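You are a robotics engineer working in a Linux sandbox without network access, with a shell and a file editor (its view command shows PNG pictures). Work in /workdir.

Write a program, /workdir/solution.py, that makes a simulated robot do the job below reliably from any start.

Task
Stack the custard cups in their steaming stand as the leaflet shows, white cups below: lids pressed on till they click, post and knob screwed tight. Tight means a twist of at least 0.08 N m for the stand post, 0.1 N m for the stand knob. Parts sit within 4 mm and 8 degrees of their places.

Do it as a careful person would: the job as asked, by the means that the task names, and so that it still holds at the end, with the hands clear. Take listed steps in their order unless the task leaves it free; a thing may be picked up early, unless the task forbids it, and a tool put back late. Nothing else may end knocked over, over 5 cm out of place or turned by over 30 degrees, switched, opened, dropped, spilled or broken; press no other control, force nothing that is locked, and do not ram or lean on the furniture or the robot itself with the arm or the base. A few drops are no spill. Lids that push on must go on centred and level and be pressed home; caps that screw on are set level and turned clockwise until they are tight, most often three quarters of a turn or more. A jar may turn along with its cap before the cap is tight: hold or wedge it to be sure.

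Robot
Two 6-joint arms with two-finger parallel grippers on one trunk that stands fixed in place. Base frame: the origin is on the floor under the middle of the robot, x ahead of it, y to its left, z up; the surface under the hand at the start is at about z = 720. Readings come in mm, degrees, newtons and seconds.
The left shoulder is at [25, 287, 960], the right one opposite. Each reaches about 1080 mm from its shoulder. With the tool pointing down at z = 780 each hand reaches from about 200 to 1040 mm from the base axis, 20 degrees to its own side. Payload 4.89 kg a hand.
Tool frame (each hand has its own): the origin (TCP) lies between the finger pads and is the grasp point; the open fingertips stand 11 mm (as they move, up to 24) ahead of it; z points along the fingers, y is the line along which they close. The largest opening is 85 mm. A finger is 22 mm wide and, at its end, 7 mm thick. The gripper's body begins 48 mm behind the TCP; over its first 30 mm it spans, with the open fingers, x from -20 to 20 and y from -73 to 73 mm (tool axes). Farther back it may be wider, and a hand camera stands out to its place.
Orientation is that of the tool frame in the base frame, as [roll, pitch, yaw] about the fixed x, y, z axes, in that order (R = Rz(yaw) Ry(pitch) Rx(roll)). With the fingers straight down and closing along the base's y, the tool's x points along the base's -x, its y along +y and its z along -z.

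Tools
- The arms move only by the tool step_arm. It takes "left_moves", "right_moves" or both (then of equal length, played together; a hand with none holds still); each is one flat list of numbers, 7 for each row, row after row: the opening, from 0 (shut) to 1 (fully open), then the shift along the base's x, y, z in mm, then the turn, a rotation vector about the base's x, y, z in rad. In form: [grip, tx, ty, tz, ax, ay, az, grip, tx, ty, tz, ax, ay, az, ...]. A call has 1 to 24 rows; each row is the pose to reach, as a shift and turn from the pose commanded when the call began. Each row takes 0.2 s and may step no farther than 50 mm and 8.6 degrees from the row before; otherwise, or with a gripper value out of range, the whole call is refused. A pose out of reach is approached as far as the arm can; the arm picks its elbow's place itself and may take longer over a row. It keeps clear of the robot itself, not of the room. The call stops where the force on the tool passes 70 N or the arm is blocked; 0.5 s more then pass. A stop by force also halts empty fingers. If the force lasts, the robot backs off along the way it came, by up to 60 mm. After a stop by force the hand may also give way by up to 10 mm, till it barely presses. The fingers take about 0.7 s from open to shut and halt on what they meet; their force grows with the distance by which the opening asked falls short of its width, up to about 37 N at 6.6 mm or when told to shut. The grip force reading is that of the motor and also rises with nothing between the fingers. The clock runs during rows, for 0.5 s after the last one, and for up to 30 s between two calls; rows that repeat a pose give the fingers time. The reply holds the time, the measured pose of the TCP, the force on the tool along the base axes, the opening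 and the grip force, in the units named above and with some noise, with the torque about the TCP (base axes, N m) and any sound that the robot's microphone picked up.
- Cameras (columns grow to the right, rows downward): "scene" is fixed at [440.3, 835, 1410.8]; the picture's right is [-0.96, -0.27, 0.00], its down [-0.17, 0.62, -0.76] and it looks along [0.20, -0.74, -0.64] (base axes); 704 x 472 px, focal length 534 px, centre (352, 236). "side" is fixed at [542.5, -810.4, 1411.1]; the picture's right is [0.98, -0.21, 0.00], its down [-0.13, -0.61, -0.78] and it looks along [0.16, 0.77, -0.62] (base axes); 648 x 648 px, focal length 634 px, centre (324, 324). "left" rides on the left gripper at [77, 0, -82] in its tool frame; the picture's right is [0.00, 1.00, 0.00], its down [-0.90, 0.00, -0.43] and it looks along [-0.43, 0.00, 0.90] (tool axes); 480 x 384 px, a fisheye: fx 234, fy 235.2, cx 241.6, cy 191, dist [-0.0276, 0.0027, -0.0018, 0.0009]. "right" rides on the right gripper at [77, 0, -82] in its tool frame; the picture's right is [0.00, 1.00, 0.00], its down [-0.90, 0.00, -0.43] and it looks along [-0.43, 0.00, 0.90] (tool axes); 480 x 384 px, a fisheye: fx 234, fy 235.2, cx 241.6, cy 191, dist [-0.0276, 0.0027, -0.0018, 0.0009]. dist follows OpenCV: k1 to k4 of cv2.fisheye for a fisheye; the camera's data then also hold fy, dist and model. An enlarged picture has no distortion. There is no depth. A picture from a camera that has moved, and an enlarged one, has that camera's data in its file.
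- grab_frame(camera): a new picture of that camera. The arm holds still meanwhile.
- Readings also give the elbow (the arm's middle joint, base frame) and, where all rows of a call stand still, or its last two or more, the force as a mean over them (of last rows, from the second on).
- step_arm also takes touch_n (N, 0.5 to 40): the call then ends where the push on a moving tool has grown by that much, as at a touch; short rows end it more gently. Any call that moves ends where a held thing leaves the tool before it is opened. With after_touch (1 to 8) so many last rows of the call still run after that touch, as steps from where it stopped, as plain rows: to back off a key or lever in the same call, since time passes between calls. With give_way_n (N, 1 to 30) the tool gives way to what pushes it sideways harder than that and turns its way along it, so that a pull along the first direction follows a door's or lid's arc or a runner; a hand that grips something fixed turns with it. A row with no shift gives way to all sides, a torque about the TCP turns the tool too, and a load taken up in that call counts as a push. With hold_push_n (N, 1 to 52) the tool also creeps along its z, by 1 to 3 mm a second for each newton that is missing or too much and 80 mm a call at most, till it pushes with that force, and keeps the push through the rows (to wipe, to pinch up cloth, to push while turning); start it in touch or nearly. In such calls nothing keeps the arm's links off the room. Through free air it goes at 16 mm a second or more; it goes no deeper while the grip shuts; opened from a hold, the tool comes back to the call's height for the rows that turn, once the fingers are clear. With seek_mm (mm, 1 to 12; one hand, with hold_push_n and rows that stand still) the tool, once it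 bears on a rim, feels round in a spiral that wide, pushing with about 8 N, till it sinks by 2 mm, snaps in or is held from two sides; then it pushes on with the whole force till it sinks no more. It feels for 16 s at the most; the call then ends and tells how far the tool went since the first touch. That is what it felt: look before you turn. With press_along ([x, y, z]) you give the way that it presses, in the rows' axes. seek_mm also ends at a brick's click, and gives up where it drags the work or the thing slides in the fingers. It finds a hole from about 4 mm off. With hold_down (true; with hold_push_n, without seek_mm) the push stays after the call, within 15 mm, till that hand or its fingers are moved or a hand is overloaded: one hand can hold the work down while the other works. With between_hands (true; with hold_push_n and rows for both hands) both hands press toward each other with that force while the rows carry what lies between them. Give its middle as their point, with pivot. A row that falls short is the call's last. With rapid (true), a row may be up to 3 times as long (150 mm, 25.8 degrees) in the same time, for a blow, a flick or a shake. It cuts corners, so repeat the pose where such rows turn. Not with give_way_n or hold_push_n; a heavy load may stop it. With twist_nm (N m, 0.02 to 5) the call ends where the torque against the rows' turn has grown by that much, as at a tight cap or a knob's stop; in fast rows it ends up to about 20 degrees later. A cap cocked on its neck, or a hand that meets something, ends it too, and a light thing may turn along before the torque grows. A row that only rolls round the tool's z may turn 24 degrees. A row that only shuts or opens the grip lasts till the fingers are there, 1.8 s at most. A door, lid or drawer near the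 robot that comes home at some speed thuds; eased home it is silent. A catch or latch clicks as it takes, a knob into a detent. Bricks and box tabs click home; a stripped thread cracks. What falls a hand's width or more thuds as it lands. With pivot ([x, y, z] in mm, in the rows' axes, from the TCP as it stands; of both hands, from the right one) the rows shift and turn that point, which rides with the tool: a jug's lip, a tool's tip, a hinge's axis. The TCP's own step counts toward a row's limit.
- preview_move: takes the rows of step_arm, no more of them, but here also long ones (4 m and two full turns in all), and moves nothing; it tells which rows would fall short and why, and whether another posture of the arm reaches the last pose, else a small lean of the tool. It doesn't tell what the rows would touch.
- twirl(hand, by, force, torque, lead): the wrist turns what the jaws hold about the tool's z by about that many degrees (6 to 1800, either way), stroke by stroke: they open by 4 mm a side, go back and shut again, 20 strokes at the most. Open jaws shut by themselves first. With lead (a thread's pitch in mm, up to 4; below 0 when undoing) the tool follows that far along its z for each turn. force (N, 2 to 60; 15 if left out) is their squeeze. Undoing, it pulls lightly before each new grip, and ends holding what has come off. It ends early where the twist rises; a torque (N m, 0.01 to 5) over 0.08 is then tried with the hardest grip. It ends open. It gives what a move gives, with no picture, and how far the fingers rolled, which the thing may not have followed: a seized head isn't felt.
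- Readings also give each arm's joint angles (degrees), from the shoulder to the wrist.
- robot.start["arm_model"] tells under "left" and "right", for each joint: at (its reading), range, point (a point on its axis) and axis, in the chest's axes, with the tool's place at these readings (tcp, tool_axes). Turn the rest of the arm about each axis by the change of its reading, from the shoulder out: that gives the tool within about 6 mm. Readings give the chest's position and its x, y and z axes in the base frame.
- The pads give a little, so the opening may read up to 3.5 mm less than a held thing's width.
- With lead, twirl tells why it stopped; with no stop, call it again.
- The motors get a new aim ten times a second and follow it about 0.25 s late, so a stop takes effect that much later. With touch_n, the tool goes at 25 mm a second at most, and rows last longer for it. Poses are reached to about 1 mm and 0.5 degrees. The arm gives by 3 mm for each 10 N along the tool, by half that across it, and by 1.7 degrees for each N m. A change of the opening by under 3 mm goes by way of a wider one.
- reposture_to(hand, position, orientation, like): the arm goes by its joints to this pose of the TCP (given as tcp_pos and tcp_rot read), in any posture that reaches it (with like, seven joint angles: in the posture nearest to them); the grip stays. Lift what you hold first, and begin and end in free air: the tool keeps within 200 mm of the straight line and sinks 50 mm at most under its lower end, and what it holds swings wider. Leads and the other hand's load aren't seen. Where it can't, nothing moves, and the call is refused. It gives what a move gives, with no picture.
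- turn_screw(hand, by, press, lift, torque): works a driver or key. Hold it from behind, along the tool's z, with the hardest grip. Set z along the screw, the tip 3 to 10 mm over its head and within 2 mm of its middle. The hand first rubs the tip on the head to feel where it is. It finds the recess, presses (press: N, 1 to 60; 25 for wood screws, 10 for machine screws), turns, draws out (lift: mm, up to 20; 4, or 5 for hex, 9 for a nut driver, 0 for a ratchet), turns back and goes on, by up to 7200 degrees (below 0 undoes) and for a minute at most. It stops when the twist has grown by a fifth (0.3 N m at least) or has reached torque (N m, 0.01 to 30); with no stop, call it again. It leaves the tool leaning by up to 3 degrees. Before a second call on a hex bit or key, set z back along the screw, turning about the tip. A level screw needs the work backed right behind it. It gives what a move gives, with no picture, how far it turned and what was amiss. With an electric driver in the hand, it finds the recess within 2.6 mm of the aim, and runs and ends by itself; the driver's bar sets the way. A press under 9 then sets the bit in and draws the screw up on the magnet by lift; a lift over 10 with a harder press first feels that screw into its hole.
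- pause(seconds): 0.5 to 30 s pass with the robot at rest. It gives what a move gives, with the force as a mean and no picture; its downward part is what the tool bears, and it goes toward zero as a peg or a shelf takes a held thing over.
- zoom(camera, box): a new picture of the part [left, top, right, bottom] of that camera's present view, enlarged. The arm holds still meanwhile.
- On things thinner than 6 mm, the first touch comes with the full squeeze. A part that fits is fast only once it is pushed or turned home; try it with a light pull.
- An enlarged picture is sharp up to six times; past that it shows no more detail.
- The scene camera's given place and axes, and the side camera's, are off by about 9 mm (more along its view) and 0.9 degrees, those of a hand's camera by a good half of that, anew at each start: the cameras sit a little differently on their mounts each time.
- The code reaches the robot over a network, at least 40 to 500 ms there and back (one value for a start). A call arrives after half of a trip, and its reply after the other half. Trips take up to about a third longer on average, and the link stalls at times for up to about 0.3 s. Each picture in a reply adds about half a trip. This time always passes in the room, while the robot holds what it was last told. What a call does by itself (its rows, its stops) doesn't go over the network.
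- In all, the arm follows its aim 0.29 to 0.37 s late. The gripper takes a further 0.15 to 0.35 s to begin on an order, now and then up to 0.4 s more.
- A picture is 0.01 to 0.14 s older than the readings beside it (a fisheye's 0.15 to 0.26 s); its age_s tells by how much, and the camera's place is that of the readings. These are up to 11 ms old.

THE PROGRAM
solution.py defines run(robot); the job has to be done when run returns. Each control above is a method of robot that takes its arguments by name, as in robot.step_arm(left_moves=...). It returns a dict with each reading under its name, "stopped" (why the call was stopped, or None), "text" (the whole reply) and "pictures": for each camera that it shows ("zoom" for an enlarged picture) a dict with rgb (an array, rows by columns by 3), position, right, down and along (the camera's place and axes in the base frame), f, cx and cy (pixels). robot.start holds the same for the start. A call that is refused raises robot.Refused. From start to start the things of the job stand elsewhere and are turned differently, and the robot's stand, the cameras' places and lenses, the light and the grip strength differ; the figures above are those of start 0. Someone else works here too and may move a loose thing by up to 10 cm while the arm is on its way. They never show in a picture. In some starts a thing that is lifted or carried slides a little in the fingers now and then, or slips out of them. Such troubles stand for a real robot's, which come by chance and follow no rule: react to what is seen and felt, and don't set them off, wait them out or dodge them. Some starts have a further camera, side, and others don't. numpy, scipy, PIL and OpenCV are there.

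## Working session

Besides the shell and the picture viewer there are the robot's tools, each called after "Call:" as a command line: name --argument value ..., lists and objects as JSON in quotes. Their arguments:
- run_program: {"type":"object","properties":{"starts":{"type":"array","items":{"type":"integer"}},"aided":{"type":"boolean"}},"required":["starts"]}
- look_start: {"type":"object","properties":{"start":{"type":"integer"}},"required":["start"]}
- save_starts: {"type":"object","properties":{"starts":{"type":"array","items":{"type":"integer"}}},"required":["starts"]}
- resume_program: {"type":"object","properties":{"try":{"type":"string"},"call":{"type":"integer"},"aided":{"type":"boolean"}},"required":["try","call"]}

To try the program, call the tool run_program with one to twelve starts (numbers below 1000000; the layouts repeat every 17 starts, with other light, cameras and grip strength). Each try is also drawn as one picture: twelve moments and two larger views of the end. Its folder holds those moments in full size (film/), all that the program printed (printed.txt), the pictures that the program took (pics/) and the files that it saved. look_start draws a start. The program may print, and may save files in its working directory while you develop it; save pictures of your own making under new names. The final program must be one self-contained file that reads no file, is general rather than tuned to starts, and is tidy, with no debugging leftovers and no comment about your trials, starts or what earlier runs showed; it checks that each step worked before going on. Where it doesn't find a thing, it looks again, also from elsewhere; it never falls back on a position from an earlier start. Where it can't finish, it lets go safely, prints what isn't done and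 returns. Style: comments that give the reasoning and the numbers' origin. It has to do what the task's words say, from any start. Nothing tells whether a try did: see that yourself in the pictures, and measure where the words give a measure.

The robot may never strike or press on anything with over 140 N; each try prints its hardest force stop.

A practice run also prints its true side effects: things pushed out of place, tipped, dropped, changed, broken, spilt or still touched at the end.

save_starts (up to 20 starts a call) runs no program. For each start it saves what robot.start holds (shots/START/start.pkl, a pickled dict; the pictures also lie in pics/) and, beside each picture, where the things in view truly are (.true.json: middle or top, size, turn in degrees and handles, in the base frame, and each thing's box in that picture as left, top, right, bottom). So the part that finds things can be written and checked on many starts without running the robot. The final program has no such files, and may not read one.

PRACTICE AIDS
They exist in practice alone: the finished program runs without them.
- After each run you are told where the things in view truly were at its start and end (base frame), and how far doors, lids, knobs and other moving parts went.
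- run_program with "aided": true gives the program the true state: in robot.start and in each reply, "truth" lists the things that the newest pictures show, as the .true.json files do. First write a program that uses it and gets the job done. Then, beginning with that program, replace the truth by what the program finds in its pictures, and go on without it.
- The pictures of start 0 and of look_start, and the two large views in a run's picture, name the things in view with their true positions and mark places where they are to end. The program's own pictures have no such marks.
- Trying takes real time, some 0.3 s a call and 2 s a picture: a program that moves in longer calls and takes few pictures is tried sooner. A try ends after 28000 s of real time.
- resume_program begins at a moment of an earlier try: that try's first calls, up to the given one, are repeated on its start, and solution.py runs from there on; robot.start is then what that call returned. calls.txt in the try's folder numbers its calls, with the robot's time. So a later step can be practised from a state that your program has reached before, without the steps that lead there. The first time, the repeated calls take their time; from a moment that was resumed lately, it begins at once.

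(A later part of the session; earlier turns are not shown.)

Call:
run_program --starts '[121,129,131,132,133,135,136,138,139,140,143,146]'

```text
start 121: the program ran to its end; ended at 1389 s after 433 calls; force stops 0; side effects: none; picture: runs/020_start121/film.png
truly, at the start (base frame, mm): stand foot middle [878.0, 40.0, 742.0], turned -90.0 degrees; cup tier middle [883.0, 248.0, 756.0], turned -90.0 degrees; vanilla custard cup middle [740.0, 205.0, 749.0], turned -90.0 degrees; vanilla custard cup middle [740.0, 113.0, 749.0], turned -90.0 degrees; vanilla custard cup middle [740.0, 21.0, 749.0], turned -90.0 degrees; cup tier middle [899.0, -147.0, 756.0], turned -89.0 degrees; chocolate custard cup middle [660.0, -11.0, 749.0], turned 94.0 degrees; chocolate custard cup middle [746.0, -98.0, 749.0], turned -5.0 degrees; chocolate custard cup middle [1058.0, -272.0, 741.0], turned 15.0 degrees; drip cover middle [677.0, 466.0, 737.0], turned -46.0 degrees; stand post middle [918.0, -330.0, 799.0], turned -90.0 degrees; cup lid middle [633.0, 216.0, 734.0], turned 35.0 degrees; cup lid middle [658.0, 72.0, 734.0], turned 82.0 degrees; cup lid middle [638.0, -198.0, 734.0], turned 116.0 degrees; cup lid middle [662.0, -86.0, 734.0], turned 171.0 degrees; cup lid middle [761.0, -410.0, 731.0], turned -113.0 degrees
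truly, at the end (base frame, mm): stand foot middle [848.0, 70.0, 742.0], turned -91.0 degrees; cup tier middle [848.0, 69.0, 772.0], turned -90.0 degrees; vanilla custard cup middle [794.0, 70.0, 769.0], turned 151.0 degrees; vanilla custard cup middle [875.0, 114.0, 769.0], turned -59.0 degrees; vanilla custard cup middle [875.0, 22.0, 769.0], turned -29.0 degrees; cup tier middle [849.0, 70.0, 828.0], turned -93.0 degrees; chocolate custard cup middle [872.0, 24.0, 825.0], turned 101.0 degrees; chocolate custard cup middle [877.0, 114.0, 825.0], turned 44.0 degrees; chocolate custard cup middle [795.0, 72.0, 825.0], turned -19.0 degrees; drip cover middle [848.0, 70.0, 865.0], turned -78.0 degrees; stand post middle [848.0, 70.0, 816.0], turned -66.0 degrees; cup lid middle [875.0, 22.0, 788.0], turned 14.0 degrees; cup lid middle [794.0, 70.0, 788.0], turned 74.0 degrees; cup lid middle [875.0, 114.0, 788.0], turned 175.0 degrees; cup lid middle [877.0, 114.0, 844.0], turned -139.0 degrees; cup lid middle [795.0, 72.0, 844.0], turned -72.0 degrees
150 Setback with 5 parts stacked: the white cup slipped out of the fingers
433 stacked 18 cpu 171

start 129: the program ran to its end; ended at 1198 s after 429 calls; force stops 0; side effects: none; picture: runs/020_start129/film.png
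truly, at the start (base frame, mm): stand foot middle [928.0, 190.0, 742.0], turned -90.0 degrees; cup tier middle [933.0, 398.0, 756.0], turned -90.0 degrees; vanilla custard cup middle [792.0, 372.0, 749.0], turned -173.0 degrees; vanilla custard cup middle [795.0, 298.0, 749.0], turned -173.0 degrees; vanilla custard cup middle [785.0, -147.0, 749.0], turned -16.0 degrees; cup tier middle [933.0, -18.0, 756.0], turned -90.0 degrees; chocolate custard cup middle [788.0, -38.0, 749.0], turned 90.0 degrees; chocolate custard cup middle [674.0, -210.0, 749.0], turned 178.0 degrees; chocolate custard cup middle [1038.0, -207.0, 747.0], turned 85.0 degrees; drip cover middle [746.0, 590.0, 737.0], turned 98.0 degrees; stand post middle [968.0, -180.0, 799.0], turned -90.0 degrees; cup lid middle [708.0, 340.0, 734.0], turned 58.0 degrees; cup lid middle [677.0, 239.0, 734.0], turned 148.0 degrees; cup lid middle [675.0, 139.0, 734.0], turned -147.0 degrees; cup lid middle [787.0, 128.0, 734.0], turned -2.0 degrees; cup lid middle [671.0, 12.0, 734.0], turned -97.0 degrees
truly, at the end (base frame, mm): stand foot middle [896.0, 208.0, 742.0], turned -89.0 degrees; cup tier middle [897.0, 207.0, 772.0], turned -90.0 degrees; vanilla custard cup middle [922.0, 161.0, 769.0], turned 39.0 degrees; vanilla custard cup middle [844.0, 208.0, 769.0], turned 146.0 degrees; vanilla custard cup middle [923.0, 252.0, 769.0], turned -65.0 degrees; cup tier middle [897.0, 207.0, 828.0], turned -90.0 degrees; chocolate custard cup middle [924.0, 162.0, 825.0], turned 91.0 degrees; chocolate custard cup middle [923.0, 253.0, 825.0], turned -121.0 degrees; chocolate custard cup middle [845.0, 206.0, 825.0], turned 104.0 degrees; drip cover middle [897.0, 208.0, 865.0], turned 69.0 degrees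; stand post middle [896.0, 208.0, 816.0], turned -58.0 degrees; cup lid middle [844.0, 208.0, 788.0], turned 58.0 degrees; cup lid middle [922.0, 161.0, 788.0], turned 113.0 degrees; cup lid middle [923.0, 252.0, 788.0], turned -117.0 degrees; cup lid middle [924.0, 162.0, 844.0], turned -42.0 degrees; cup lid middle [923.0, 253.0, 844.0], turned -57.0 degrees
136 Setback with 4 parts stacked: the white cup slipped out of the fingers
160 Setback with 5 parts stacked: the white cup is not where it was seen
429 stacked 18 cpu 175

start 131: the program ran to its end; ended at 1224 s after 380 calls; force stops 0; side effects: none; picture: runs/020_start131/film.png
truly, at the start (base frame, mm): stand foot middle [878.0, 190.0, 742.0], turned -90.0 degrees; cup tier middle [883.0, 398.0, 756.0], turned -90.0 degrees; vanilla custard cup middle [629.0, 436.0, 749.0], turned -68.0 degrees; vanilla custard cup middle [667.0, 249.0, 749.0], turned -99.0 degrees; vanilla custard cup middle [740.0, 171.0, 749.0], turned -90.0 degrees; cup tier middle [883.0, -18.0, 756.0], turned -90.0 degrees; chocolate custard cup middle [625.0, -35.0, 749.0], turned 152.0 degrees; chocolate custard cup middle [805.0, -153.0, 749.0], turned 85.0 degrees; chocolate custard cup middle [705.0, -158.0, 749.0], turned -61.0 degrees; drip cover middle [757.0, 597.0, 737.0], turned 11.0 degrees; stand post middle [918.0, -180.0, 799.0], turned -90.0 degrees; cup lid middle [722.0, 389.0, 734.0], turned 177.0 degrees; cup lid middle [613.0, 330.0, 733.0], turned -92.0 degrees; cup lid middle [612.0, 151.0, 733.0], turned 71.0 degrees; cup lid middle [656.0, 49.0, 734.0], turned -90.0 degrees; cup lid middle [830.0, -282.0, 726.0], turned -124.0 degrees
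truly, at the end (base frame, mm): stand foot middle [877.0, 191.0, 742.0], turned -89.0 degrees; cup tier middle [878.0, 191.0, 828.0], turned -91.0 degrees; vanilla custard cup middle [826.0, 189.0, 769.0], turned -88.0 degrees; vanilla custard cup middle [905.0, 144.0, 769.0], turned 161.0 degrees; vanilla custard cup middle [903.0, 235.0, 769.0], turned -58.0 degrees; cup tier middle [878.0, 190.0, 772.0], turned -89.0 degrees; chocolate custard cup middle [904.0, 237.0, 825.0], turned -158.0 degrees; chocolate custard cup middle [826.0, 192.0, 825.0], turned 105.0 degrees; chocolate custard cup middle [903.0, 145.0, 825.0], turned -52.0 degrees; drip cover middle [878.0, 192.0, 865.0], turned -20.0 degrees; stand post middle [877.0, 191.0, 816.0], turned -65.0 degrees; cup lid middle [903.0, 235.0, 788.0], turned -173.0 degrees; cup lid middle [826.0, 189.0, 788.0], turned -63.0 degrees; cup lid middle [905.0, 144.0, 788.0], turned 49.0 degrees; cup lid middle [904.0, 237.0, 844.0], turned -50.0 degrees; cup lid middle [826.0, 192.0, 844.0], turned -144.0 degrees
380 stacked 18 cpu 197

start 132: the program ran to its end; ended at 1212 s after 392 calls; force stops 0; side effects: none; picture: runs/020_start132/film.png
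truly, at the start (base frame, mm): stand foot middle [828.0, 40.0, 742.0], turned -90.0 degrees; cup tier middle [833.0, 248.0, 756.0], turned -90.0 degrees; vanilla custard cup middle [690.0, 205.0, 749.0], turned -90.0 degrees; vanilla custard cup middle [690.0, 113.0, 749.0], turned -90.0 degrees; vanilla custard cup middle [690.0, 21.0, 749.0], turned -90.0 degrees; cup tier middle [833.0, -168.0, 756.0], turned -90.0 degrees; chocolate custard cup middle [690.0, -101.0, 749.0], turned -90.0 degrees; chocolate custard cup middle [835.0, -409.0, 745.0], turned -123.0 degrees; chocolate custard cup middle [701.0, -311.0, 749.0], turned 112.0 degrees; drip cover middle [621.0, 413.0, 737.0], turned 131.0 degrees; stand post middle [868.0, -330.0, 799.0], turned -90.0 degrees; cup lid middle [580.0, 239.0, 734.0], turned 54.0 degrees; cup lid middle [570.0, 111.0, 734.0], turned -78.0 degrees; cup lid middle [585.0, 13.0, 734.0], turned 153.0 degrees; cup lid middle [606.0, -101.0, 734.0], turned -90.0 degrees; cup lid middle [658.0, -404.0, 732.0], turned 134.0 degrees
truly, at the end (base frame, mm): stand foot middle [828.0, 40.0, 742.0], turned -90.0 degrees; cup tier middle [828.0, 40.0, 828.0], turned -94.0 degrees; vanilla custard cup middle [773.0, 40.0, 769.0], turned -91.0 degrees; vanilla custard cup middle [854.0, -7.0, 769.0], turned 139.0 degrees; vanilla custard cup middle [853.0, 87.0, 769.0], turned -50.0 degrees; cup tier middle [827.0, 40.0, 772.0], turned -90.0 degrees; chocolate custard cup middle [859.0, 83.0, 825.0], turned -42.0 degrees; chocolate custard cup middle [775.0, 43.0, 825.0], turned -77.0 degrees; chocolate custard cup middle [851.0, -7.0, 825.0], turned 89.0 degrees; drip cover middle [827.0, 40.0, 865.0], turned 106.0 degrees;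 stand post middle [828.0, 40.0, 816.0], turned -67.0 degrees; cup lid middle [854.0, -7.0, 788.0], turned 91.0 degrees; cup lid middle [853.0, 87.0, 788.0], turned -40.0 degrees; cup lid middle [773.0, 40.0, 788.0], turned 162.0 degrees; cup lid middle [851.0, -7.0, 844.0], turned -101.0 degrees; cup lid middle [775.0, 43.0, 844.0], turned -177.0 degrees
392 stacked 18 cpu 165

start 133: the program ran to its end; ended at 1225 s after 395 calls; force stops 0; side effects: none; picture: runs/020_start133/film.png
truly, at the start (base frame, mm): stand foot middle [828.0, 90.0, 742.0], turned -90.0 degrees; cup tier middle [833.0, 298.0, 756.0], turned -90.0 degrees; vanilla custard cup middle [586.0, 183.0, 749.0], turned 94.0 degrees; vanilla custard cup middle [690.0, 137.0, 749.0], turned -90.0 degrees; vanilla custard cup middle [690.0, 71.0, 749.0], turned -90.0 degrees; cup tier middle [833.0, -118.0, 756.0], turned -90.0 degrees; chocolate custard cup middle [685.0, -32.0, 749.0], turned -125.0 degrees; chocolate custard cup middle [655.0, -144.0, 749.0], turned -163.0 degrees; chocolate custard cup middle [851.0, -359.0, 745.0], turned 94.0 degrees; drip cover middle [693.0, 519.0, 737.0], turned 150.0 degrees; stand post middle [868.0, -280.0, 799.0], turned -90.0 degrees; cup lid middle [564.0, 269.0, 733.0], turned 159.0 degrees; cup lid middle [563.0, -24.0, 733.0], turned -71.0 degrees; cup lid middle [606.0, 71.0, 734.0], turned -90.0 degrees; cup lid middle [710.0, -268.0, 734.0], turned -98.0 degrees; cup lid middle [738.0, -353.0, 732.0], turned -163.0 degrees
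truly, at the end (base frame, mm): stand foot middle [828.0, 90.0, 742.0], turned -90.0 degrees; cup tier middle [829.0, 90.0, 828.0], turned -92.0 degrees; vanilla custard cup middle [855.0, 136.0, 769.0], turned 123.0 degrees; vanilla custard cup middle [775.0, 91.0, 769.0], turned -86.0 degrees; vanilla custard cup middle [853.0, 46.0, 769.0], turned -141.0 degrees; cup tier middle [828.0, 91.0, 772.0], turned -90.0 degrees; chocolate custard cup middle [857.0, 134.0, 825.0], turned -78.0 degrees; chocolate custard cup middle [852.0, 42.0, 825.0], turned -156.0 degrees; chocolate custard cup middle [775.0, 92.0, 825.0], turned 130.0 degrees; drip cover middle [829.0, 90.0, 865.0], turned 117.0 degrees; stand post middle [828.0, 90.0, 816.0], turned -56.0 degrees; cup lid middle [775.0, 91.0, 788.0], turned 160.0 degrees; cup lid middle [853.0, 46.0, 788.0], turned -72.0 degrees; cup lid middle [855.0, 136.0, 788.0], turned -51.0 degrees; cup lid middle [852.0, 42.0, 844.0], turned -8.0 degrees; cup lid middle [775.0, 92.0, 844.0], turned -124.0 degrees
136 Setback with 5 parts stacked: the white cup is not where it was seen
395 stacked 18 cpu 166

start 135: the program ran to its end; ended at 1267 s after 424 calls; force stops 0; side effects: none; picture: runs/020_start135/film.png
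truly, at the start (base frame, mm): stand foot middle [778.0, 190.0, 742.0], turned -90.0 degrees; cup tier middle [783.0, 398.0, 756.0], turned -90.0 degrees; vanilla custard cup middle [640.0, 411.0, 749.0], turned 13.0 degrees; vanilla custard cup middle [605.0, 260.0, 749.0], turned 8.0 degrees; vanilla custard cup middle [641.0, 137.0, 749.0], turned -166.0 degrees; cup tier middle [783.0, -18.0, 756.0], turned -90.0 degrees; chocolate custard cup middle [635.0, -81.0, 749.0], turned -143.0 degrees; chocolate custard cup middle [591.0, -217.0, 749.0], turned -44.0 degrees; chocolate custard cup middle [696.0, -263.0, 745.0], turned -106.0 degrees; drip cover middle [670.0, 591.0, 737.0], turned -176.0 degrees; stand post middle [818.0, -180.0, 799.0], turned -90.0 degrees; cup lid middle [522.0, 417.0, 734.0], turned 13.0 degrees; cup lid middle [525.0, 249.0, 734.0], turned -78.0 degrees; cup lid middle [532.0, 157.0, 734.0], turned 151.0 degrees; cup lid middle [556.0, 49.0, 734.0], turned -90.0 degrees; cup lid middle [516.0, -59.0, 734.0], turned -180.0 degrees
truly, at the end (base frame, mm): stand foot middle [778.0, 190.0, 742.0], turned -90.0 degrees; cup tier middle [778.0, 190.0, 828.0], turned -92.0 degrees; vanilla custard cup middle [804.0, 235.0, 769.0], turned 24.0 degrees; vanilla custard cup middle [804.0, 145.0, 769.0], turned -11.0 degrees; vanilla custard cup middle [725.0, 189.0, 769.0], turned -156.0 degrees; cup tier middle [778.0, 190.0, 772.0], turned -90.0 degrees; chocolate custard cup middle [802.0, 143.0, 825.0], turned -135.0 degrees; chocolate custard cup middle [806.0, 235.0, 825.0], turned 15.0 degrees; chocolate custard cup middle [725.0, 193.0, 825.0], turned -69.0 degrees; drip cover middle [778.0, 191.0, 865.0], turned 154.0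 degrees; stand post middle [778.0, 190.0, 816.0], turned -71.0 degrees; cup lid middle [804.0, 235.0, 788.0], turned 12.0 degrees; cup lid middle [725.0, 189.0, 788.0], turned -93.0 degrees; cup lid middle [804.0, 145.0, 788.0], turned 139.0 degrees; cup lid middle [806.0, 235.0, 844.0], turned -39.0 degrees; cup lid middle [802.0, 143.0, 844.0], turned -170.0 degrees
51 Setback with 1 parts stacked: the teal lid did not stay where it was seen
424 stacked 18 cpu 199

start 136: the program ran to its end; ended at 1209 s after 414 calls; force stops 0; side effects: none; picture: runs/020_start136/film.png
truly, at the start (base frame, mm): stand foot middle [830.0, 53.0, 742.0], turned -91.0 degrees; cup tier middle [839.0, 261.0, 756.0], turned -91.0 degrees; vanilla custard cup middle [826.0, 400.0, 749.0], turned -70.0 degrees; vanilla custard cup middle [694.0, 129.0, 749.0], turned -91.0 degrees; vanilla custard cup middle [604.0, -2.0, 749.0], turned 101.0 degrees; cup tier middle [831.0, -155.0, 756.0], turned -91.0 degrees; chocolate custard cup middle [674.0, -98.0, 749.0], turned -3.0 degrees; chocolate custard cup middle [835.0, -387.0, 747.0], turned -125.0 degrees; chocolate custard cup middle [676.0, -390.0, 746.0], turned 133.0 degrees; drip cover middle [669.0, 391.0, 737.0], turned -91.0 degrees; stand post middle [863.0, -318.0, 799.0], turned -91.0 degrees; cup lid middle [602.0, 253.0, 734.0], turned -120.0 degrees; cup lid middle [586.0, 135.0, 734.0], turned 117.0 degrees; cup lid middle [698.0, 246.0, 734.0], turned 113.0 degrees; cup lid middle [590.0, -97.0, 734.0], turned 166.0 degrees; cup lid middle [604.0, -176.0, 734.0], turned -91.0 degrees
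truly, at the end (base frame, mm): stand foot middle [830.0, 54.0, 742.0], turned -90.0 degrees; cup tier middle [830.0, 54.0, 828.0], turned -95.0 degrees; vanilla custard cup middle [858.0, 99.0, 769.0], turned -61.0 degrees; vanilla custard cup middle [856.0, 8.0, 769.0], turned -41.0 degrees; vanilla custard cup middle [777.0, 53.0, 769.0], turned 130.0 degrees; cup tier middle [830.0, 53.0, 772.0], turned -90.0 degrees; chocolate custard cup middle [862.0, 97.0, 825.0], turned 41.0 degrees; chocolate custard cup middle [778.0, 59.0, 825.0], turned -75.0 degrees; chocolate custard cup middle [852.0, 5.0, 825.0], turned -134.0 degrees; drip cover middle [830.0, 53.0, 865.0], turned -117.0 degrees; stand post middle [830.0, 54.0, 816.0], turned -77.0 degrees; cup lid middle [858.0, 99.0, 788.0], turned -101.0 degrees; cup lid middle [856.0, 8.0, 788.0], turned 108.0 degrees; cup lid middle [777.0, 53.0, 788.0], turned 71.0 degrees; cup lid middle [852.0, 5.0, 844.0], turned 174.0 degrees; cup lid middle [862.0, 97.0, 844.0], turned -31.0 degrees
84 Setback with 2 parts stacked: the tier is not where it was seen
414 stacked 18 cpu 194

start 138: the program ran to its end; ended at 1296 s after 414 calls; force stops 0; side effects: none; picture: runs/020_start138/film.png
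truly, at the start (base frame, mm): stand foot middle [878.0, 40.0, 742.0], turned -90.0 degrees; cup tier middle [883.0, 248.0, 756.0], turned -90.0 degrees; vanilla custard cup middle [740.0, 205.0, 749.0], turned -90.0 degrees; vanilla custard cup middle [740.0, 113.0, 749.0], turned -90.0 degrees; vanilla custard cup middle [740.0, 21.0, 749.0], turned -90.0 degrees; cup tier middle [899.0, -147.0, 756.0], turned -89.0 degrees; chocolate custard cup middle [660.0, -11.0, 749.0], turned 94.0 degrees; chocolate custard cup middle [746.0, -98.0, 749.0], turned -5.0 degrees; chocolate custard cup middle [1058.0, -272.0, 741.0], turned 15.0 degrees; drip cover middle [677.0, 466.0, 737.0], turned -46.0 degrees; stand post middle [918.0, -330.0, 799.0], turned -90.0 degrees; cup lid middle [633.0, 216.0, 734.0], turned 35.0 degrees; cup lid middle [658.0, 72.0, 734.0], turned 82.0 degrees; cup lid middle [638.0, -198.0, 734.0], turned 116.0 degrees; cup lid middle [662.0, -86.0, 734.0], turned 171.0 degrees; cup lid middle [761.0, -411.0, 731.0], turned -113.0 degrees
truly, at the end (base frame, mm): stand foot middle [849.0, 67.0, 742.0], turned -91.0 degrees; cup tier middle [849.0, 68.0, 772.0], turned -90.0 degrees; vanilla custard cup middle [875.0, 113.0, 769.0], turned -59.0 degrees; vanilla custard cup middle [796.0, 68.0, 769.0], turned -79.0 degrees; vanilla custard cup middle [876.0, 21.0, 769.0], turned -30.0 degrees; cup tier middle [850.0, 67.0, 828.0], turned -91.0 degrees; chocolate custard cup middle [875.0, 21.0, 825.0], turned 102.0 degrees; chocolate custard cup middle [877.0, 112.0, 825.0], turned 46.0 degrees; chocolate custard cup middle [796.0, 68.0, 825.0], turned -6.0 degrees; drip cover middle [849.0, 67.0, 865.0], turned -87.0 degrees; stand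 post middle [849.0, 67.0, 816.0], turned -66.0 degrees; cup lid middle [876.0, 21.0, 788.0], turned 16.0 degrees; cup lid middle [796.0, 68.0, 788.0], turned 122.0 degrees; cup lid middle [875.0, 113.0, 788.0], turned 176.0 degrees; cup lid middle [877.0, 112.0, 844.0], turned -141.0 degrees; cup lid middle [796.0, 68.0, 844.0], turned -73.0 degrees
225 Setback with 9 parts stacked: the tier slipped out of the fingers
414 stacked 18 cpu 181

start 139: the program ran to its end; ended at 1525 s after 483 calls; force stops 0; side effects: none; picture: runs/020_start139/film.png
truly, at the start (base frame, mm): stand foot middle [875.0, 108.0, 742.0], turned -88.0 degrees; cup tier middle [875.0, 316.0, 756.0], turned -88.0 degrees; vanilla custard cup middle [734.0, 230.0, 749.0], turned 167.0 degrees; vanilla custard cup middle [846.0, 450.0, 749.0], turned 87.0 degrees; vanilla custard cup middle [738.0, 85.0, 749.0], turned -88.0 degrees; cup tier middle [873.0, -85.0, 756.0], turned -177.0 degrees; chocolate custard cup middle [734.0, -16.0, 749.0], turned -169.0 degrees; chocolate custard cup middle [821.0, -249.0, 749.0], turned -98.0 degrees; chocolate custard cup middle [851.0, -408.0, 741.0], turned -149.0 degrees; drip cover middle [698.0, 438.0, 737.0], turned -88.0 degrees; stand post middle [925.0, -261.0, 799.0], turned -88.0 degrees; cup lid middle [649.0, 267.0, 734.0], turned -88.0 degrees; cup lid middle [651.0, 175.0, 734.0], turned -88.0 degrees; cup lid middle [611.0, 76.0, 733.0], turned 43.0 degrees; cup lid middle [656.0, -20.0, 734.0], turned 81.0 degrees; cup lid middle [643.0, -146.0, 734.0], turned 24.0 degrees
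truly, at the end (base frame, mm): stand foot middle [875.0, 108.0, 742.0], turned -88.0 degrees; cup tier middle [875.0, 107.0, 772.0], turned -90.0 degrees; vanilla custard cup middle [821.0, 107.0, 769.0], turned 129.0 degrees; vanilla custard cup middle [901.0, 154.0, 769.0], turned 177.0 degrees; vanilla custard cup middle [902.0, 62.0, 769.0], turned -88.0 degrees; cup tier middle [876.0, 108.0, 828.0], turned 148.0 degrees; chocolate custard cup middle [903.0, 152.0, 825.0], turned -129.0 degrees; chocolate custard cup middle [901.0, 62.0, 825.0], turned -22.0 degrees; chocolate custard cup middle [822.0, 109.0, 825.0], turned -100.0 degrees; drip cover middle [876.0, 108.0, 865.0], turned -110.0 degrees; stand post middle [875.0, 108.0, 816.0], turned -49.0 degrees; cup lid middle [902.0, 62.0, 788.0], turned -118.0 degrees; cup lid middle [901.0, 154.0, 788.0], turned -38.0 degrees; cup lid middle [821.0, 107.0, 788.0], turned 20.0 degrees; cup lid middle [903.0, 152.0, 844.0], turned 130.0 degrees; cup lid middle [901.0, 62.0, 844.0], turned 22.0 degrees
251 Setback with 12 parts stacked: the brown cup slipped out of the fingers
381 Setback with 17 parts stacked: the knob is not where it was seen
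483 stacked 18 cpu 267

start 140: the program ran to its end; ended at 1177 s after 432 calls; force stops 0; side effects: none; picture: runs/020_start140/film.png
truly, at the start (base frame, mm): stand foot middle [928.0, 140.0, 742.0], turned -90.0 degrees; cup tier middle [933.0, 348.0, 756.0], turned -90.0 degrees; vanilla custard cup middle [790.0, 305.0, 749.0], turned -90.0 degrees; vanilla custard cup middle [790.0, 213.0, 749.0], turned -90.0 degrees; vanilla custard cup middle [700.0, 300.0, 749.0], turned 166.0 degrees; cup tier middle [933.0, -68.0, 756.0], turned -90.0 degrees; chocolate custard cup middle [769.0, 17.0, 749.0], turned 89.0 degrees; chocolate custard cup middle [1044.0, -269.0, 746.0], turned 148.0 degrees; chocolate custard cup middle [780.0, 91.0, 749.0], turned -66.0 degrees; drip cover middle [760.0, 475.0, 737.0], turned -90.0 degrees; stand post middle [968.0, -230.0, 799.0], turned -90.0 degrees; cup lid middle [914.0, 490.0, 734.0], turned -59.0 degrees; cup lid middle [673.0, 223.0, 734.0], turned 1.0 degrees; cup lid middle [670.0, 126.0, 734.0], turned -146.0 degrees; cup lid middle [673.0, 9.0, 734.0], turned 41.0 degrees; cup lid middle [802.0, -102.0, 734.0], turned 77.0 degrees
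truly, at the end (base frame, mm): stand foot middle [902.0, 166.0, 742.0], turned -86.0 degrees; cup tier middle [902.0, 166.0, 828.0], turned -93.0 degrees; vanilla custard cup middle [927.0, 120.0, 769.0], turned -112.0 degrees; vanilla custard cup middle [850.0, 168.0, 769.0], turned -121.0 degrees; vanilla custard cup middle [931.0, 211.0, 769.0], turned -94.0 degrees; cup tier middle [902.0, 166.0, 772.0], turned -91.0 degrees; chocolate custard cup middle [932.0, 210.0, 825.0], turned 156.0 degrees; chocolate custard cup middle [850.0, 170.0, 825.0], turned 165.0 degrees; chocolate custard cup middle [927.0, 118.0, 825.0], turned -89.0 degrees; drip cover middle [902.0, 166.0, 865.0], turned -116.0 degrees; stand post middle [902.0, 166.0, 816.0], turned -55.0 degrees; cup lid middle [850.0, 168.0, 788.0], turned -90.0 degrees; cup lid middle [931.0, 211.0, 788.0], turned 30.0 degrees; cup lid middle [927.0, 120.0, 788.0], turned -166.0 degrees; cup lid middle [932.0, 210.0, 844.0], turned 79.0 degrees; cup lid middle [927.0, 118.0, 844.0], turned 74.0 degrees
335 Setback with 15 parts stacked: the teal lid slipped out of the fingers
346 Setback with 15 parts stacked: the fingers met something on their way round the teal lid
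357 Setback with 15 parts stacked: the fingers met something on their way round the teal lid
432 stacked 18 cpu 172

start 143: the program ran to its end; ended at 1200 s after 388 calls; force stops 0; side effects: none; picture: runs/020_start143/film.png
truly, at the start (base frame, mm): stand foot middle [940.0, 143.0, 742.0], turned -90.0 degrees; cup tier middle [945.0, 351.0, 756.0], turned -90.0 degrees; vanilla custard cup middle [797.0, 342.0, 749.0], turned -120.0 degrees; vanilla custard cup middle [802.0, 216.0, 749.0], turned -90.0 degrees; vanilla custard cup middle [802.0, 124.0, 749.0], turned -90.0 degrees; cup tier middle [945.0, -65.0, 756.0], turned -90.0 degrees; chocolate custard cup middle [802.0, 2.0, 749.0], turned -90.0 degrees; chocolate custard cup middle [918.0, -203.0, 749.0], turned -173.0 degrees; chocolate custard cup middle [961.0, -276.0, 749.0], turned 93.0 degrees; drip cover middle [740.0, 512.0, 737.0], turned -108.0 degrees; stand post middle [980.0, -227.0, 799.0], turned -90.0 degrees; cup lid middle [684.0, 322.0, 734.0], turned 141.0 degrees; cup lid middle [718.0, 216.0, 734.0], turned -90.0 degrees; cup lid middle [713.0, 114.0, 734.0], turned 90.0 degrees; cup lid middle [718.0, 2.0, 734.0], turned -90.0 degrees; cup lid middle [757.0, -89.0, 734.0], turned -159.0 degrees
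truly, at the end (base frame, mm): stand foot middle [913.0, 168.0, 742.0], turned -87.0 degrees; cup tier middle [913.0, 168.0, 828.0], turned -89.0 degrees; vanilla custard cup middle [940.0, 214.0, 769.0], turned 158.0 degrees; vanilla custard cup middle [937.0, 122.0, 769.0], turned -101.0 degrees; vanilla custard cup middle [860.0, 169.0, 769.0], turned -102.0 degrees; cup tier middle [912.0, 168.0, 772.0], turned -91.0 degrees; chocolate custard cup middle [940.0, 214.0, 825.0], turned -49.0 degrees; chocolate custard cup middle [940.0, 123.0, 825.0], turned -116.0 degrees; chocolate custard cup middle [860.0, 168.0, 825.0], turned 123.0 degrees; drip cover middle [913.0, 167.0, 865.0], turned -136.0 degrees; stand post middle [913.0, 168.0, 816.0], turned -57.0 degrees; cup lid middle [940.0, 214.0, 788.0], turned 160.0 degrees; cup lid middle [860.0, 169.0, 788.0], turned -121.0 degrees; cup lid middle [937.0, 122.0, 788.0], turned 59.0 degrees; cup lid middle [940.0, 214.0, 844.0], turned -48.0 degrees; cup lid middle [940.0, 123.0, 844.0], turned -158.0 degrees
94 Setback with 2 parts stacked: the tier is not where it was seen
388 stacked 18 cpu 175

start 146: the program ran to its end; ended at 1377 s after 439 calls; force stops 0; side effects: none; picture: runs/020_start146/film.png
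truly, at the start (base frame, mm): stand foot middle [928.0, 190.0, 742.0], turned -90.0 degrees; cup tier middle [933.0, 398.0, 756.0], turned -90.0 degrees; vanilla custard cup middle [792.0, 372.0, 749.0], turned -173.0 degrees; vanilla custard cup middle [795.0, 298.0, 749.0], turned -173.0 degrees; vanilla custard cup middle [785.0, -147.0, 749.0], turned -16.0 degrees; cup tier middle [933.0, -18.0, 756.0], turned -90.0 degrees; chocolate custard cup middle [788.0, -38.0, 749.0], turned 90.0 degrees; chocolate custard cup middle [674.0, -210.0, 749.0], turned 178.0 degrees; chocolate custard cup middle [1038.0, -207.0, 747.0], turned 85.0 degrees; drip cover middle [746.0, 590.0, 737.0], turned 98.0 degrees; stand post middle [968.0, -180.0, 799.0], turned -90.0 degrees; cup lid middle [708.0, 340.0, 734.0], turned 58.0 degrees; cup lid middle [677.0, 239.0, 734.0], turned 148.0 degrees; cup lid middle [675.0, 139.0, 734.0], turned -147.0 degrees; cup lid middle [787.0, 128.0, 734.0], turned -2.0 degrees; cup lid middle [671.0, 12.0, 734.0], turned -97.0 degrees
truly, at the end (base frame, mm): stand foot middle [902.0, 196.0, 742.0], turned -89.0 degrees; cup tier middle [903.0, 196.0, 828.0], turned -89.0 degrees; vanilla custard cup middle [849.0, 196.0, 769.0], turned 177.0 degrees; vanilla custard cup middle [926.0, 150.0, 769.0], turned -153.0 degrees; vanilla custard cup middle [929.0, 243.0, 769.0], turned -66.0 degrees; cup tier middle [901.0, 196.0, 772.0], turned -91.0 degrees; chocolate custard cup middle [930.0, 150.0, 825.0], turned 81.0 degrees; chocolate custard cup middle [928.0, 242.0, 825.0], turned -121.0 degrees; chocolate custard cup middle [850.0, 195.0, 825.0], turned 105.0 degrees; drip cover middle [902.0, 195.0, 865.0], turned 69.0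 degrees; stand post middle [902.0, 196.0, 816.0], turned -57.0 degrees; cup lid middle [849.0, 196.0, 788.0], turned 14.0 degrees; cup lid middle [926.0, 150.0, 788.0], turned 104.0 degrees; cup lid middle [929.0, 243.0, 788.0], turned -117.0 degrees; cup lid middle [930.0, 150.0, 844.0], turned -33.0 degrees; cup lid middle [928.0, 242.0, 844.0], turned -47.0 degrees
50 Setback with 1 parts stacked: the yellow lid did not stay where it was seen
439 stacked 18 cpu 207
```

```bash
cd /workdir; for d in runs/019_start* runs/020_start*; do echo -n "${d:14}:$(grep -c snap $d/trace.txt)/$(grep twirl $d/trace.txt | grep -c 'rose to the torque') "; done; echo; cat runs/0{18,19,20}_*/trace.txt | grep -o "'heard': '[^']*'" | sort | uniq -c; grep twirl runs/020_start139/trace.txt | sed -E "s/\{'hand[^}]*\}//" | cut -c1-190; awk '$1>=333 && $1<=368' runs/020_start140/trace.txt | grep -E 'seek|!!|> hunt|> close_in|TOUCH' | cut -c1-150; awk '$1>=376' runs/020_start139/trace.txt | grep -E 'seek |!!|> hunt|> close_in' | cut -c1-120 | head -16
```

```text
120:6/2 121:0/1 122:6/2 123:6/2 124:6/2 125:6/2 126:6/2 127:6/2 128:6/2 129:0/0 130:6/2 134:6/2 121:6/2 129:6/2 131:6/2 132:6/2 133:6/2 135:6/2 136:6/2 138:6/2 139:6/2 140:6/2 143:6/2 146:6/2 
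    204 'heard': 'snap'
  76  299.8     twirl l   [874.8 107.3 848.9] F [-0.  0. -0.] T [0.02, -0.01, -0.01] o 24.6 0.1  {'fingers rolled': 1050.0, 'strokes': 7}
  77  321.2     twirl l   [874.7 107.6 849. ] F [0.  0.1 0.2] T [0.03, 0.01, 0.0] o 24.4 0.0 the twist at the wrist rose to the torque asked for {'fingers rolled': 9.0, 'strokes': 2}
 476 1409.2     twirl l   [874.7 107.3 913.3] F [-0.1  0.1  0.2] T [0.0, -0.01, -0.01] o 52.0 0.0  {'fingers rolled': 1050.0, 'strokes': 7}
 477 1475.8     twirl l   [875.4 107.4 911.6] F [-0.1 -0.  -0. ] T [-0.03, -0.04, 0.0] o 52.0 0.1  {'fingers rolled': 900.0, 'strokes': 6}
 478 1514.0     twirl l   [875.  107.6 913. ] F [-0.1 -0.1 -0. ] T [0.02, 0.05, -0.03] o 52.0 0.0 the twist at the wrist rose to the torque asked for {'fingers rolled': 228.0, 'strokes': 4}
 335  823.8 !! Setback with 15 parts stacked: the teal lid slipped out of the fingers
 337  827.2 > hunt teal lid@[ 868.2 -324.2  727. ]t0.8y-0.1q0.34
 339  829.3       seek 1 60 lid@[ 871.2 -321.7  719.3]t16.5y-1.2q0.40 d [ 4.5  2.5 -7.9]
 339  829.3 > close_in plan(right,teal lid@[ 871.2 -321.7  719.3]t16.5y-1.2q0.40,20,30,5.3)
 341  833.1       seek 1 20 lid@[ 870.5 -321.4  719.9]t1.8y0.2q0.38 d [-2.1  0.2  0.9]
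 341  833.1 > close_in plan(right,teal lid@[ 870.5 -321.4  720. ]t0.0y0.2q0.39,20,330,6.3)
 343  837.3       seek 1 20 lid@[ 870.4 -322.2  720. ]t0.3y-0.2q0.34 d [-0.2 -0.8 -0. ]
 345  839.8       seek 2 4 lid@[ 870.4 -321.9  720.3]t0.2y-0.2q0.34 d [-0.   0.2  0.3]
 346  842.8     step_arm r 3r g76 {'touch_n': 4} [ 866.9 -318.5  745.2] F [-1.7 -0.8  1.4] T [0.05, -0.01, -0.03] o 76.4 0.3 stopped in row 3 (right h
 346  842.8 !! Setback with 15 parts stacked: the fingers met something on their way round the teal lid
 348  846.2 > hunt teal lid@[ 870.7 -322.1  720. ]t0.0y-0.2q0.34
 350  849.5       seek 1 60 lid@[ 871.5 -321.6  719.6]t16.8y-0.1q0.40 d [ 2.4  0.4 -0.6]
 350  849.5 > close_in plan(right,teal lid@[ 871.5 -321.6  719.6]t16.8y-0.1q0.40,20,30,5.6)
 352  853.8       seek 1 20 lid@[ 870.4 -321.7  720.3]t1.0y-0.2q0.39 d [-2.6  0.1  0.9]
 352  853.8 > close_in plan(right,teal lid@[ 870.5 -321.5  720. ]t0.0y-0.2q0.40,20,30,6.4)
 354  857.3       seek 1 20 lid@[ 870.5 -321.4  720.5]t0.2y0.0q0.38 d [-0.   0.2  0.5]
 356  859.8       seek 2 4 lid@[ 870.5 -321.3  720.4]t0.2y0.0q0.36 d [-0.3 -0.   0.4]
 357  862.8     step_arm r 3r g76 {'touch_n': 4} [ 867.2 -324.4  744.9] F [0.4 0.1 0.7] T [0.05, 0.04, 0.01] o 76.7 0.1 stopped in row 3 (right hand):
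 357  862.8 !! Setback with 15 parts stacked: the fingers met something on their way round the teal lid
 359  866.2 > hunt teal lid@[ 870.8 -321.2  720. ]t0.0y0.0q0.39
 361  869.4       seek 1 60 lid@[ 871.4 -321.6  719.7]t17.1y-1.2q0.41 d [ 2.1 -0.3 -0.5]
 361  869.4 > close_in plan(right,teal lid@[ 871.4 -321.6  719.7]t17.1y-1.2q0.41,20,0,10.3)
 363  872.9       seek 1 20 lid@[ 870.4 -321.9  720.4]t1.4y-1.3q0.36 d [-2.4 -0.4  0.9]
 363  872.9 > close_in plan(right,teal lid@[ 870.5 -321.9  720. ]t0.0y-1.3q0.39,20,300,6.9)
 365  877.2       seek 1 20 lid@[ 870.5 -322.   720.6]t0.7y-1.3q0.37 d [-0.1 -0.1  0.6]
 367  879.7       seek 2 4 lid@[ 870.3 -322.   720.5]t0.1y-1.3q0.31 d [-0.2  0.3  0.5]
 376  997.9 > close_in plan(right,knob@[ 824. -350.  728.]t0.0y0.0q0.00,20,0,5.4)
 381 1012.0       seek 1 20 knob@[ 810.7 -327.4  748.8]t96.2y-0.6q0.07 d [-13.    8.3   4.9]
 381 1012.0 !! Setback with 17 parts stacked: the knob is not where it was seen
 383 1019.3 > hunt knob@[ 824. -350.  728.]t0.0y0.0q0.00
 385 1022.2       seek 1 60 knob@[ 856.6 -310.3  720. ]t6.1y26.4q0.09 d [32.7 41.2 -8. ]
 397 1060.0       seek 1 60 knob@[ 723.8 -413.4  724.6]t11.3y13.3q0.29 d [ 2.3 -4.7 -3.7]
 399 1069.5       seek 1 60 knob@[ 723.4 -309.5  722.2]t10.2y25.7q0.09 d [ 16.5 -23.2  -6. ]
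 403 1088.5       seek 1 60 knob@[583.9  79.7 732.6]t74.8y-42.7q0.15 d [-16.2   4.1  -6. ]
 407 1106.3       seek 1 60 knob@[ 725.3 -408.7  722.3]t0.0y-3.7q0.26 d [ 1.3 -2.7 -5.7]
 409 1115.1       seek 1 60 knob@[ 906.8 -535.5  735.2]t15.6y25.4q0.12 d [ 19.4 -27.5   6.7]
 424 1155.5       seek 1 60 knob@[ 727.4 -410.9  721.3]t9.7y-41.4q0.28 d [15.4 -5.5 -6.9]
 428 1174.7       seek 1 60 knob@[583.3  54.  736. ]t74.0y-44.5q0.12 d [-14.9 -21.6  -2.5]
 433 1194.4       seek 1 60 knob@[ 754.5 -308.   727. ]t12.2y-17.7q0.10 d [ 40.2 -21.9  -1.3]
 435 1203.1       seek 1 60 knob@[ 725.8 -410.   719.8]t2.9y1.8q0.28 d [ 9.8 -5.3 -8.2]
 437 1211.7       seek 1 60 knob@[ 721.6 -712.5  717.7]t10.3y-10.2q0.12 d [ 18.9 -44.7 -10.6]
 441 1230.3       seek 1 60 knob@[965.1 106.5 869.3]t75.6y9.7q0.14 d [36.5 12.5 58.4]
```

```bash
cd /workdir && ls && wc -l src/*.py && cat dev/build.sh && ls runs 2>/dev/null | tail -5; diff -rq src /tmp/src_v6
```

```text
dev
pics
runs
shots
solution.py
src
start0
  218 src/a_base.py
  201 src/b_arm.py
  118 src/c_view.py
  157 src/d_fit.py
  330 src/e_find.py
  211 src/f_plan.py
  571 src/g_job.py
 1806 total
#!/bin/bash
cd /workdir; cat src/[a-z]_*.py "$@" > solution.py; python -m pyflakes solution.py 2>/dev/null; python -c "import ast;ast.parse(open('solution.py').read())"; wc -l solution.py
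020_start138
020_start139
020_start140
020_start143
020_start146
```

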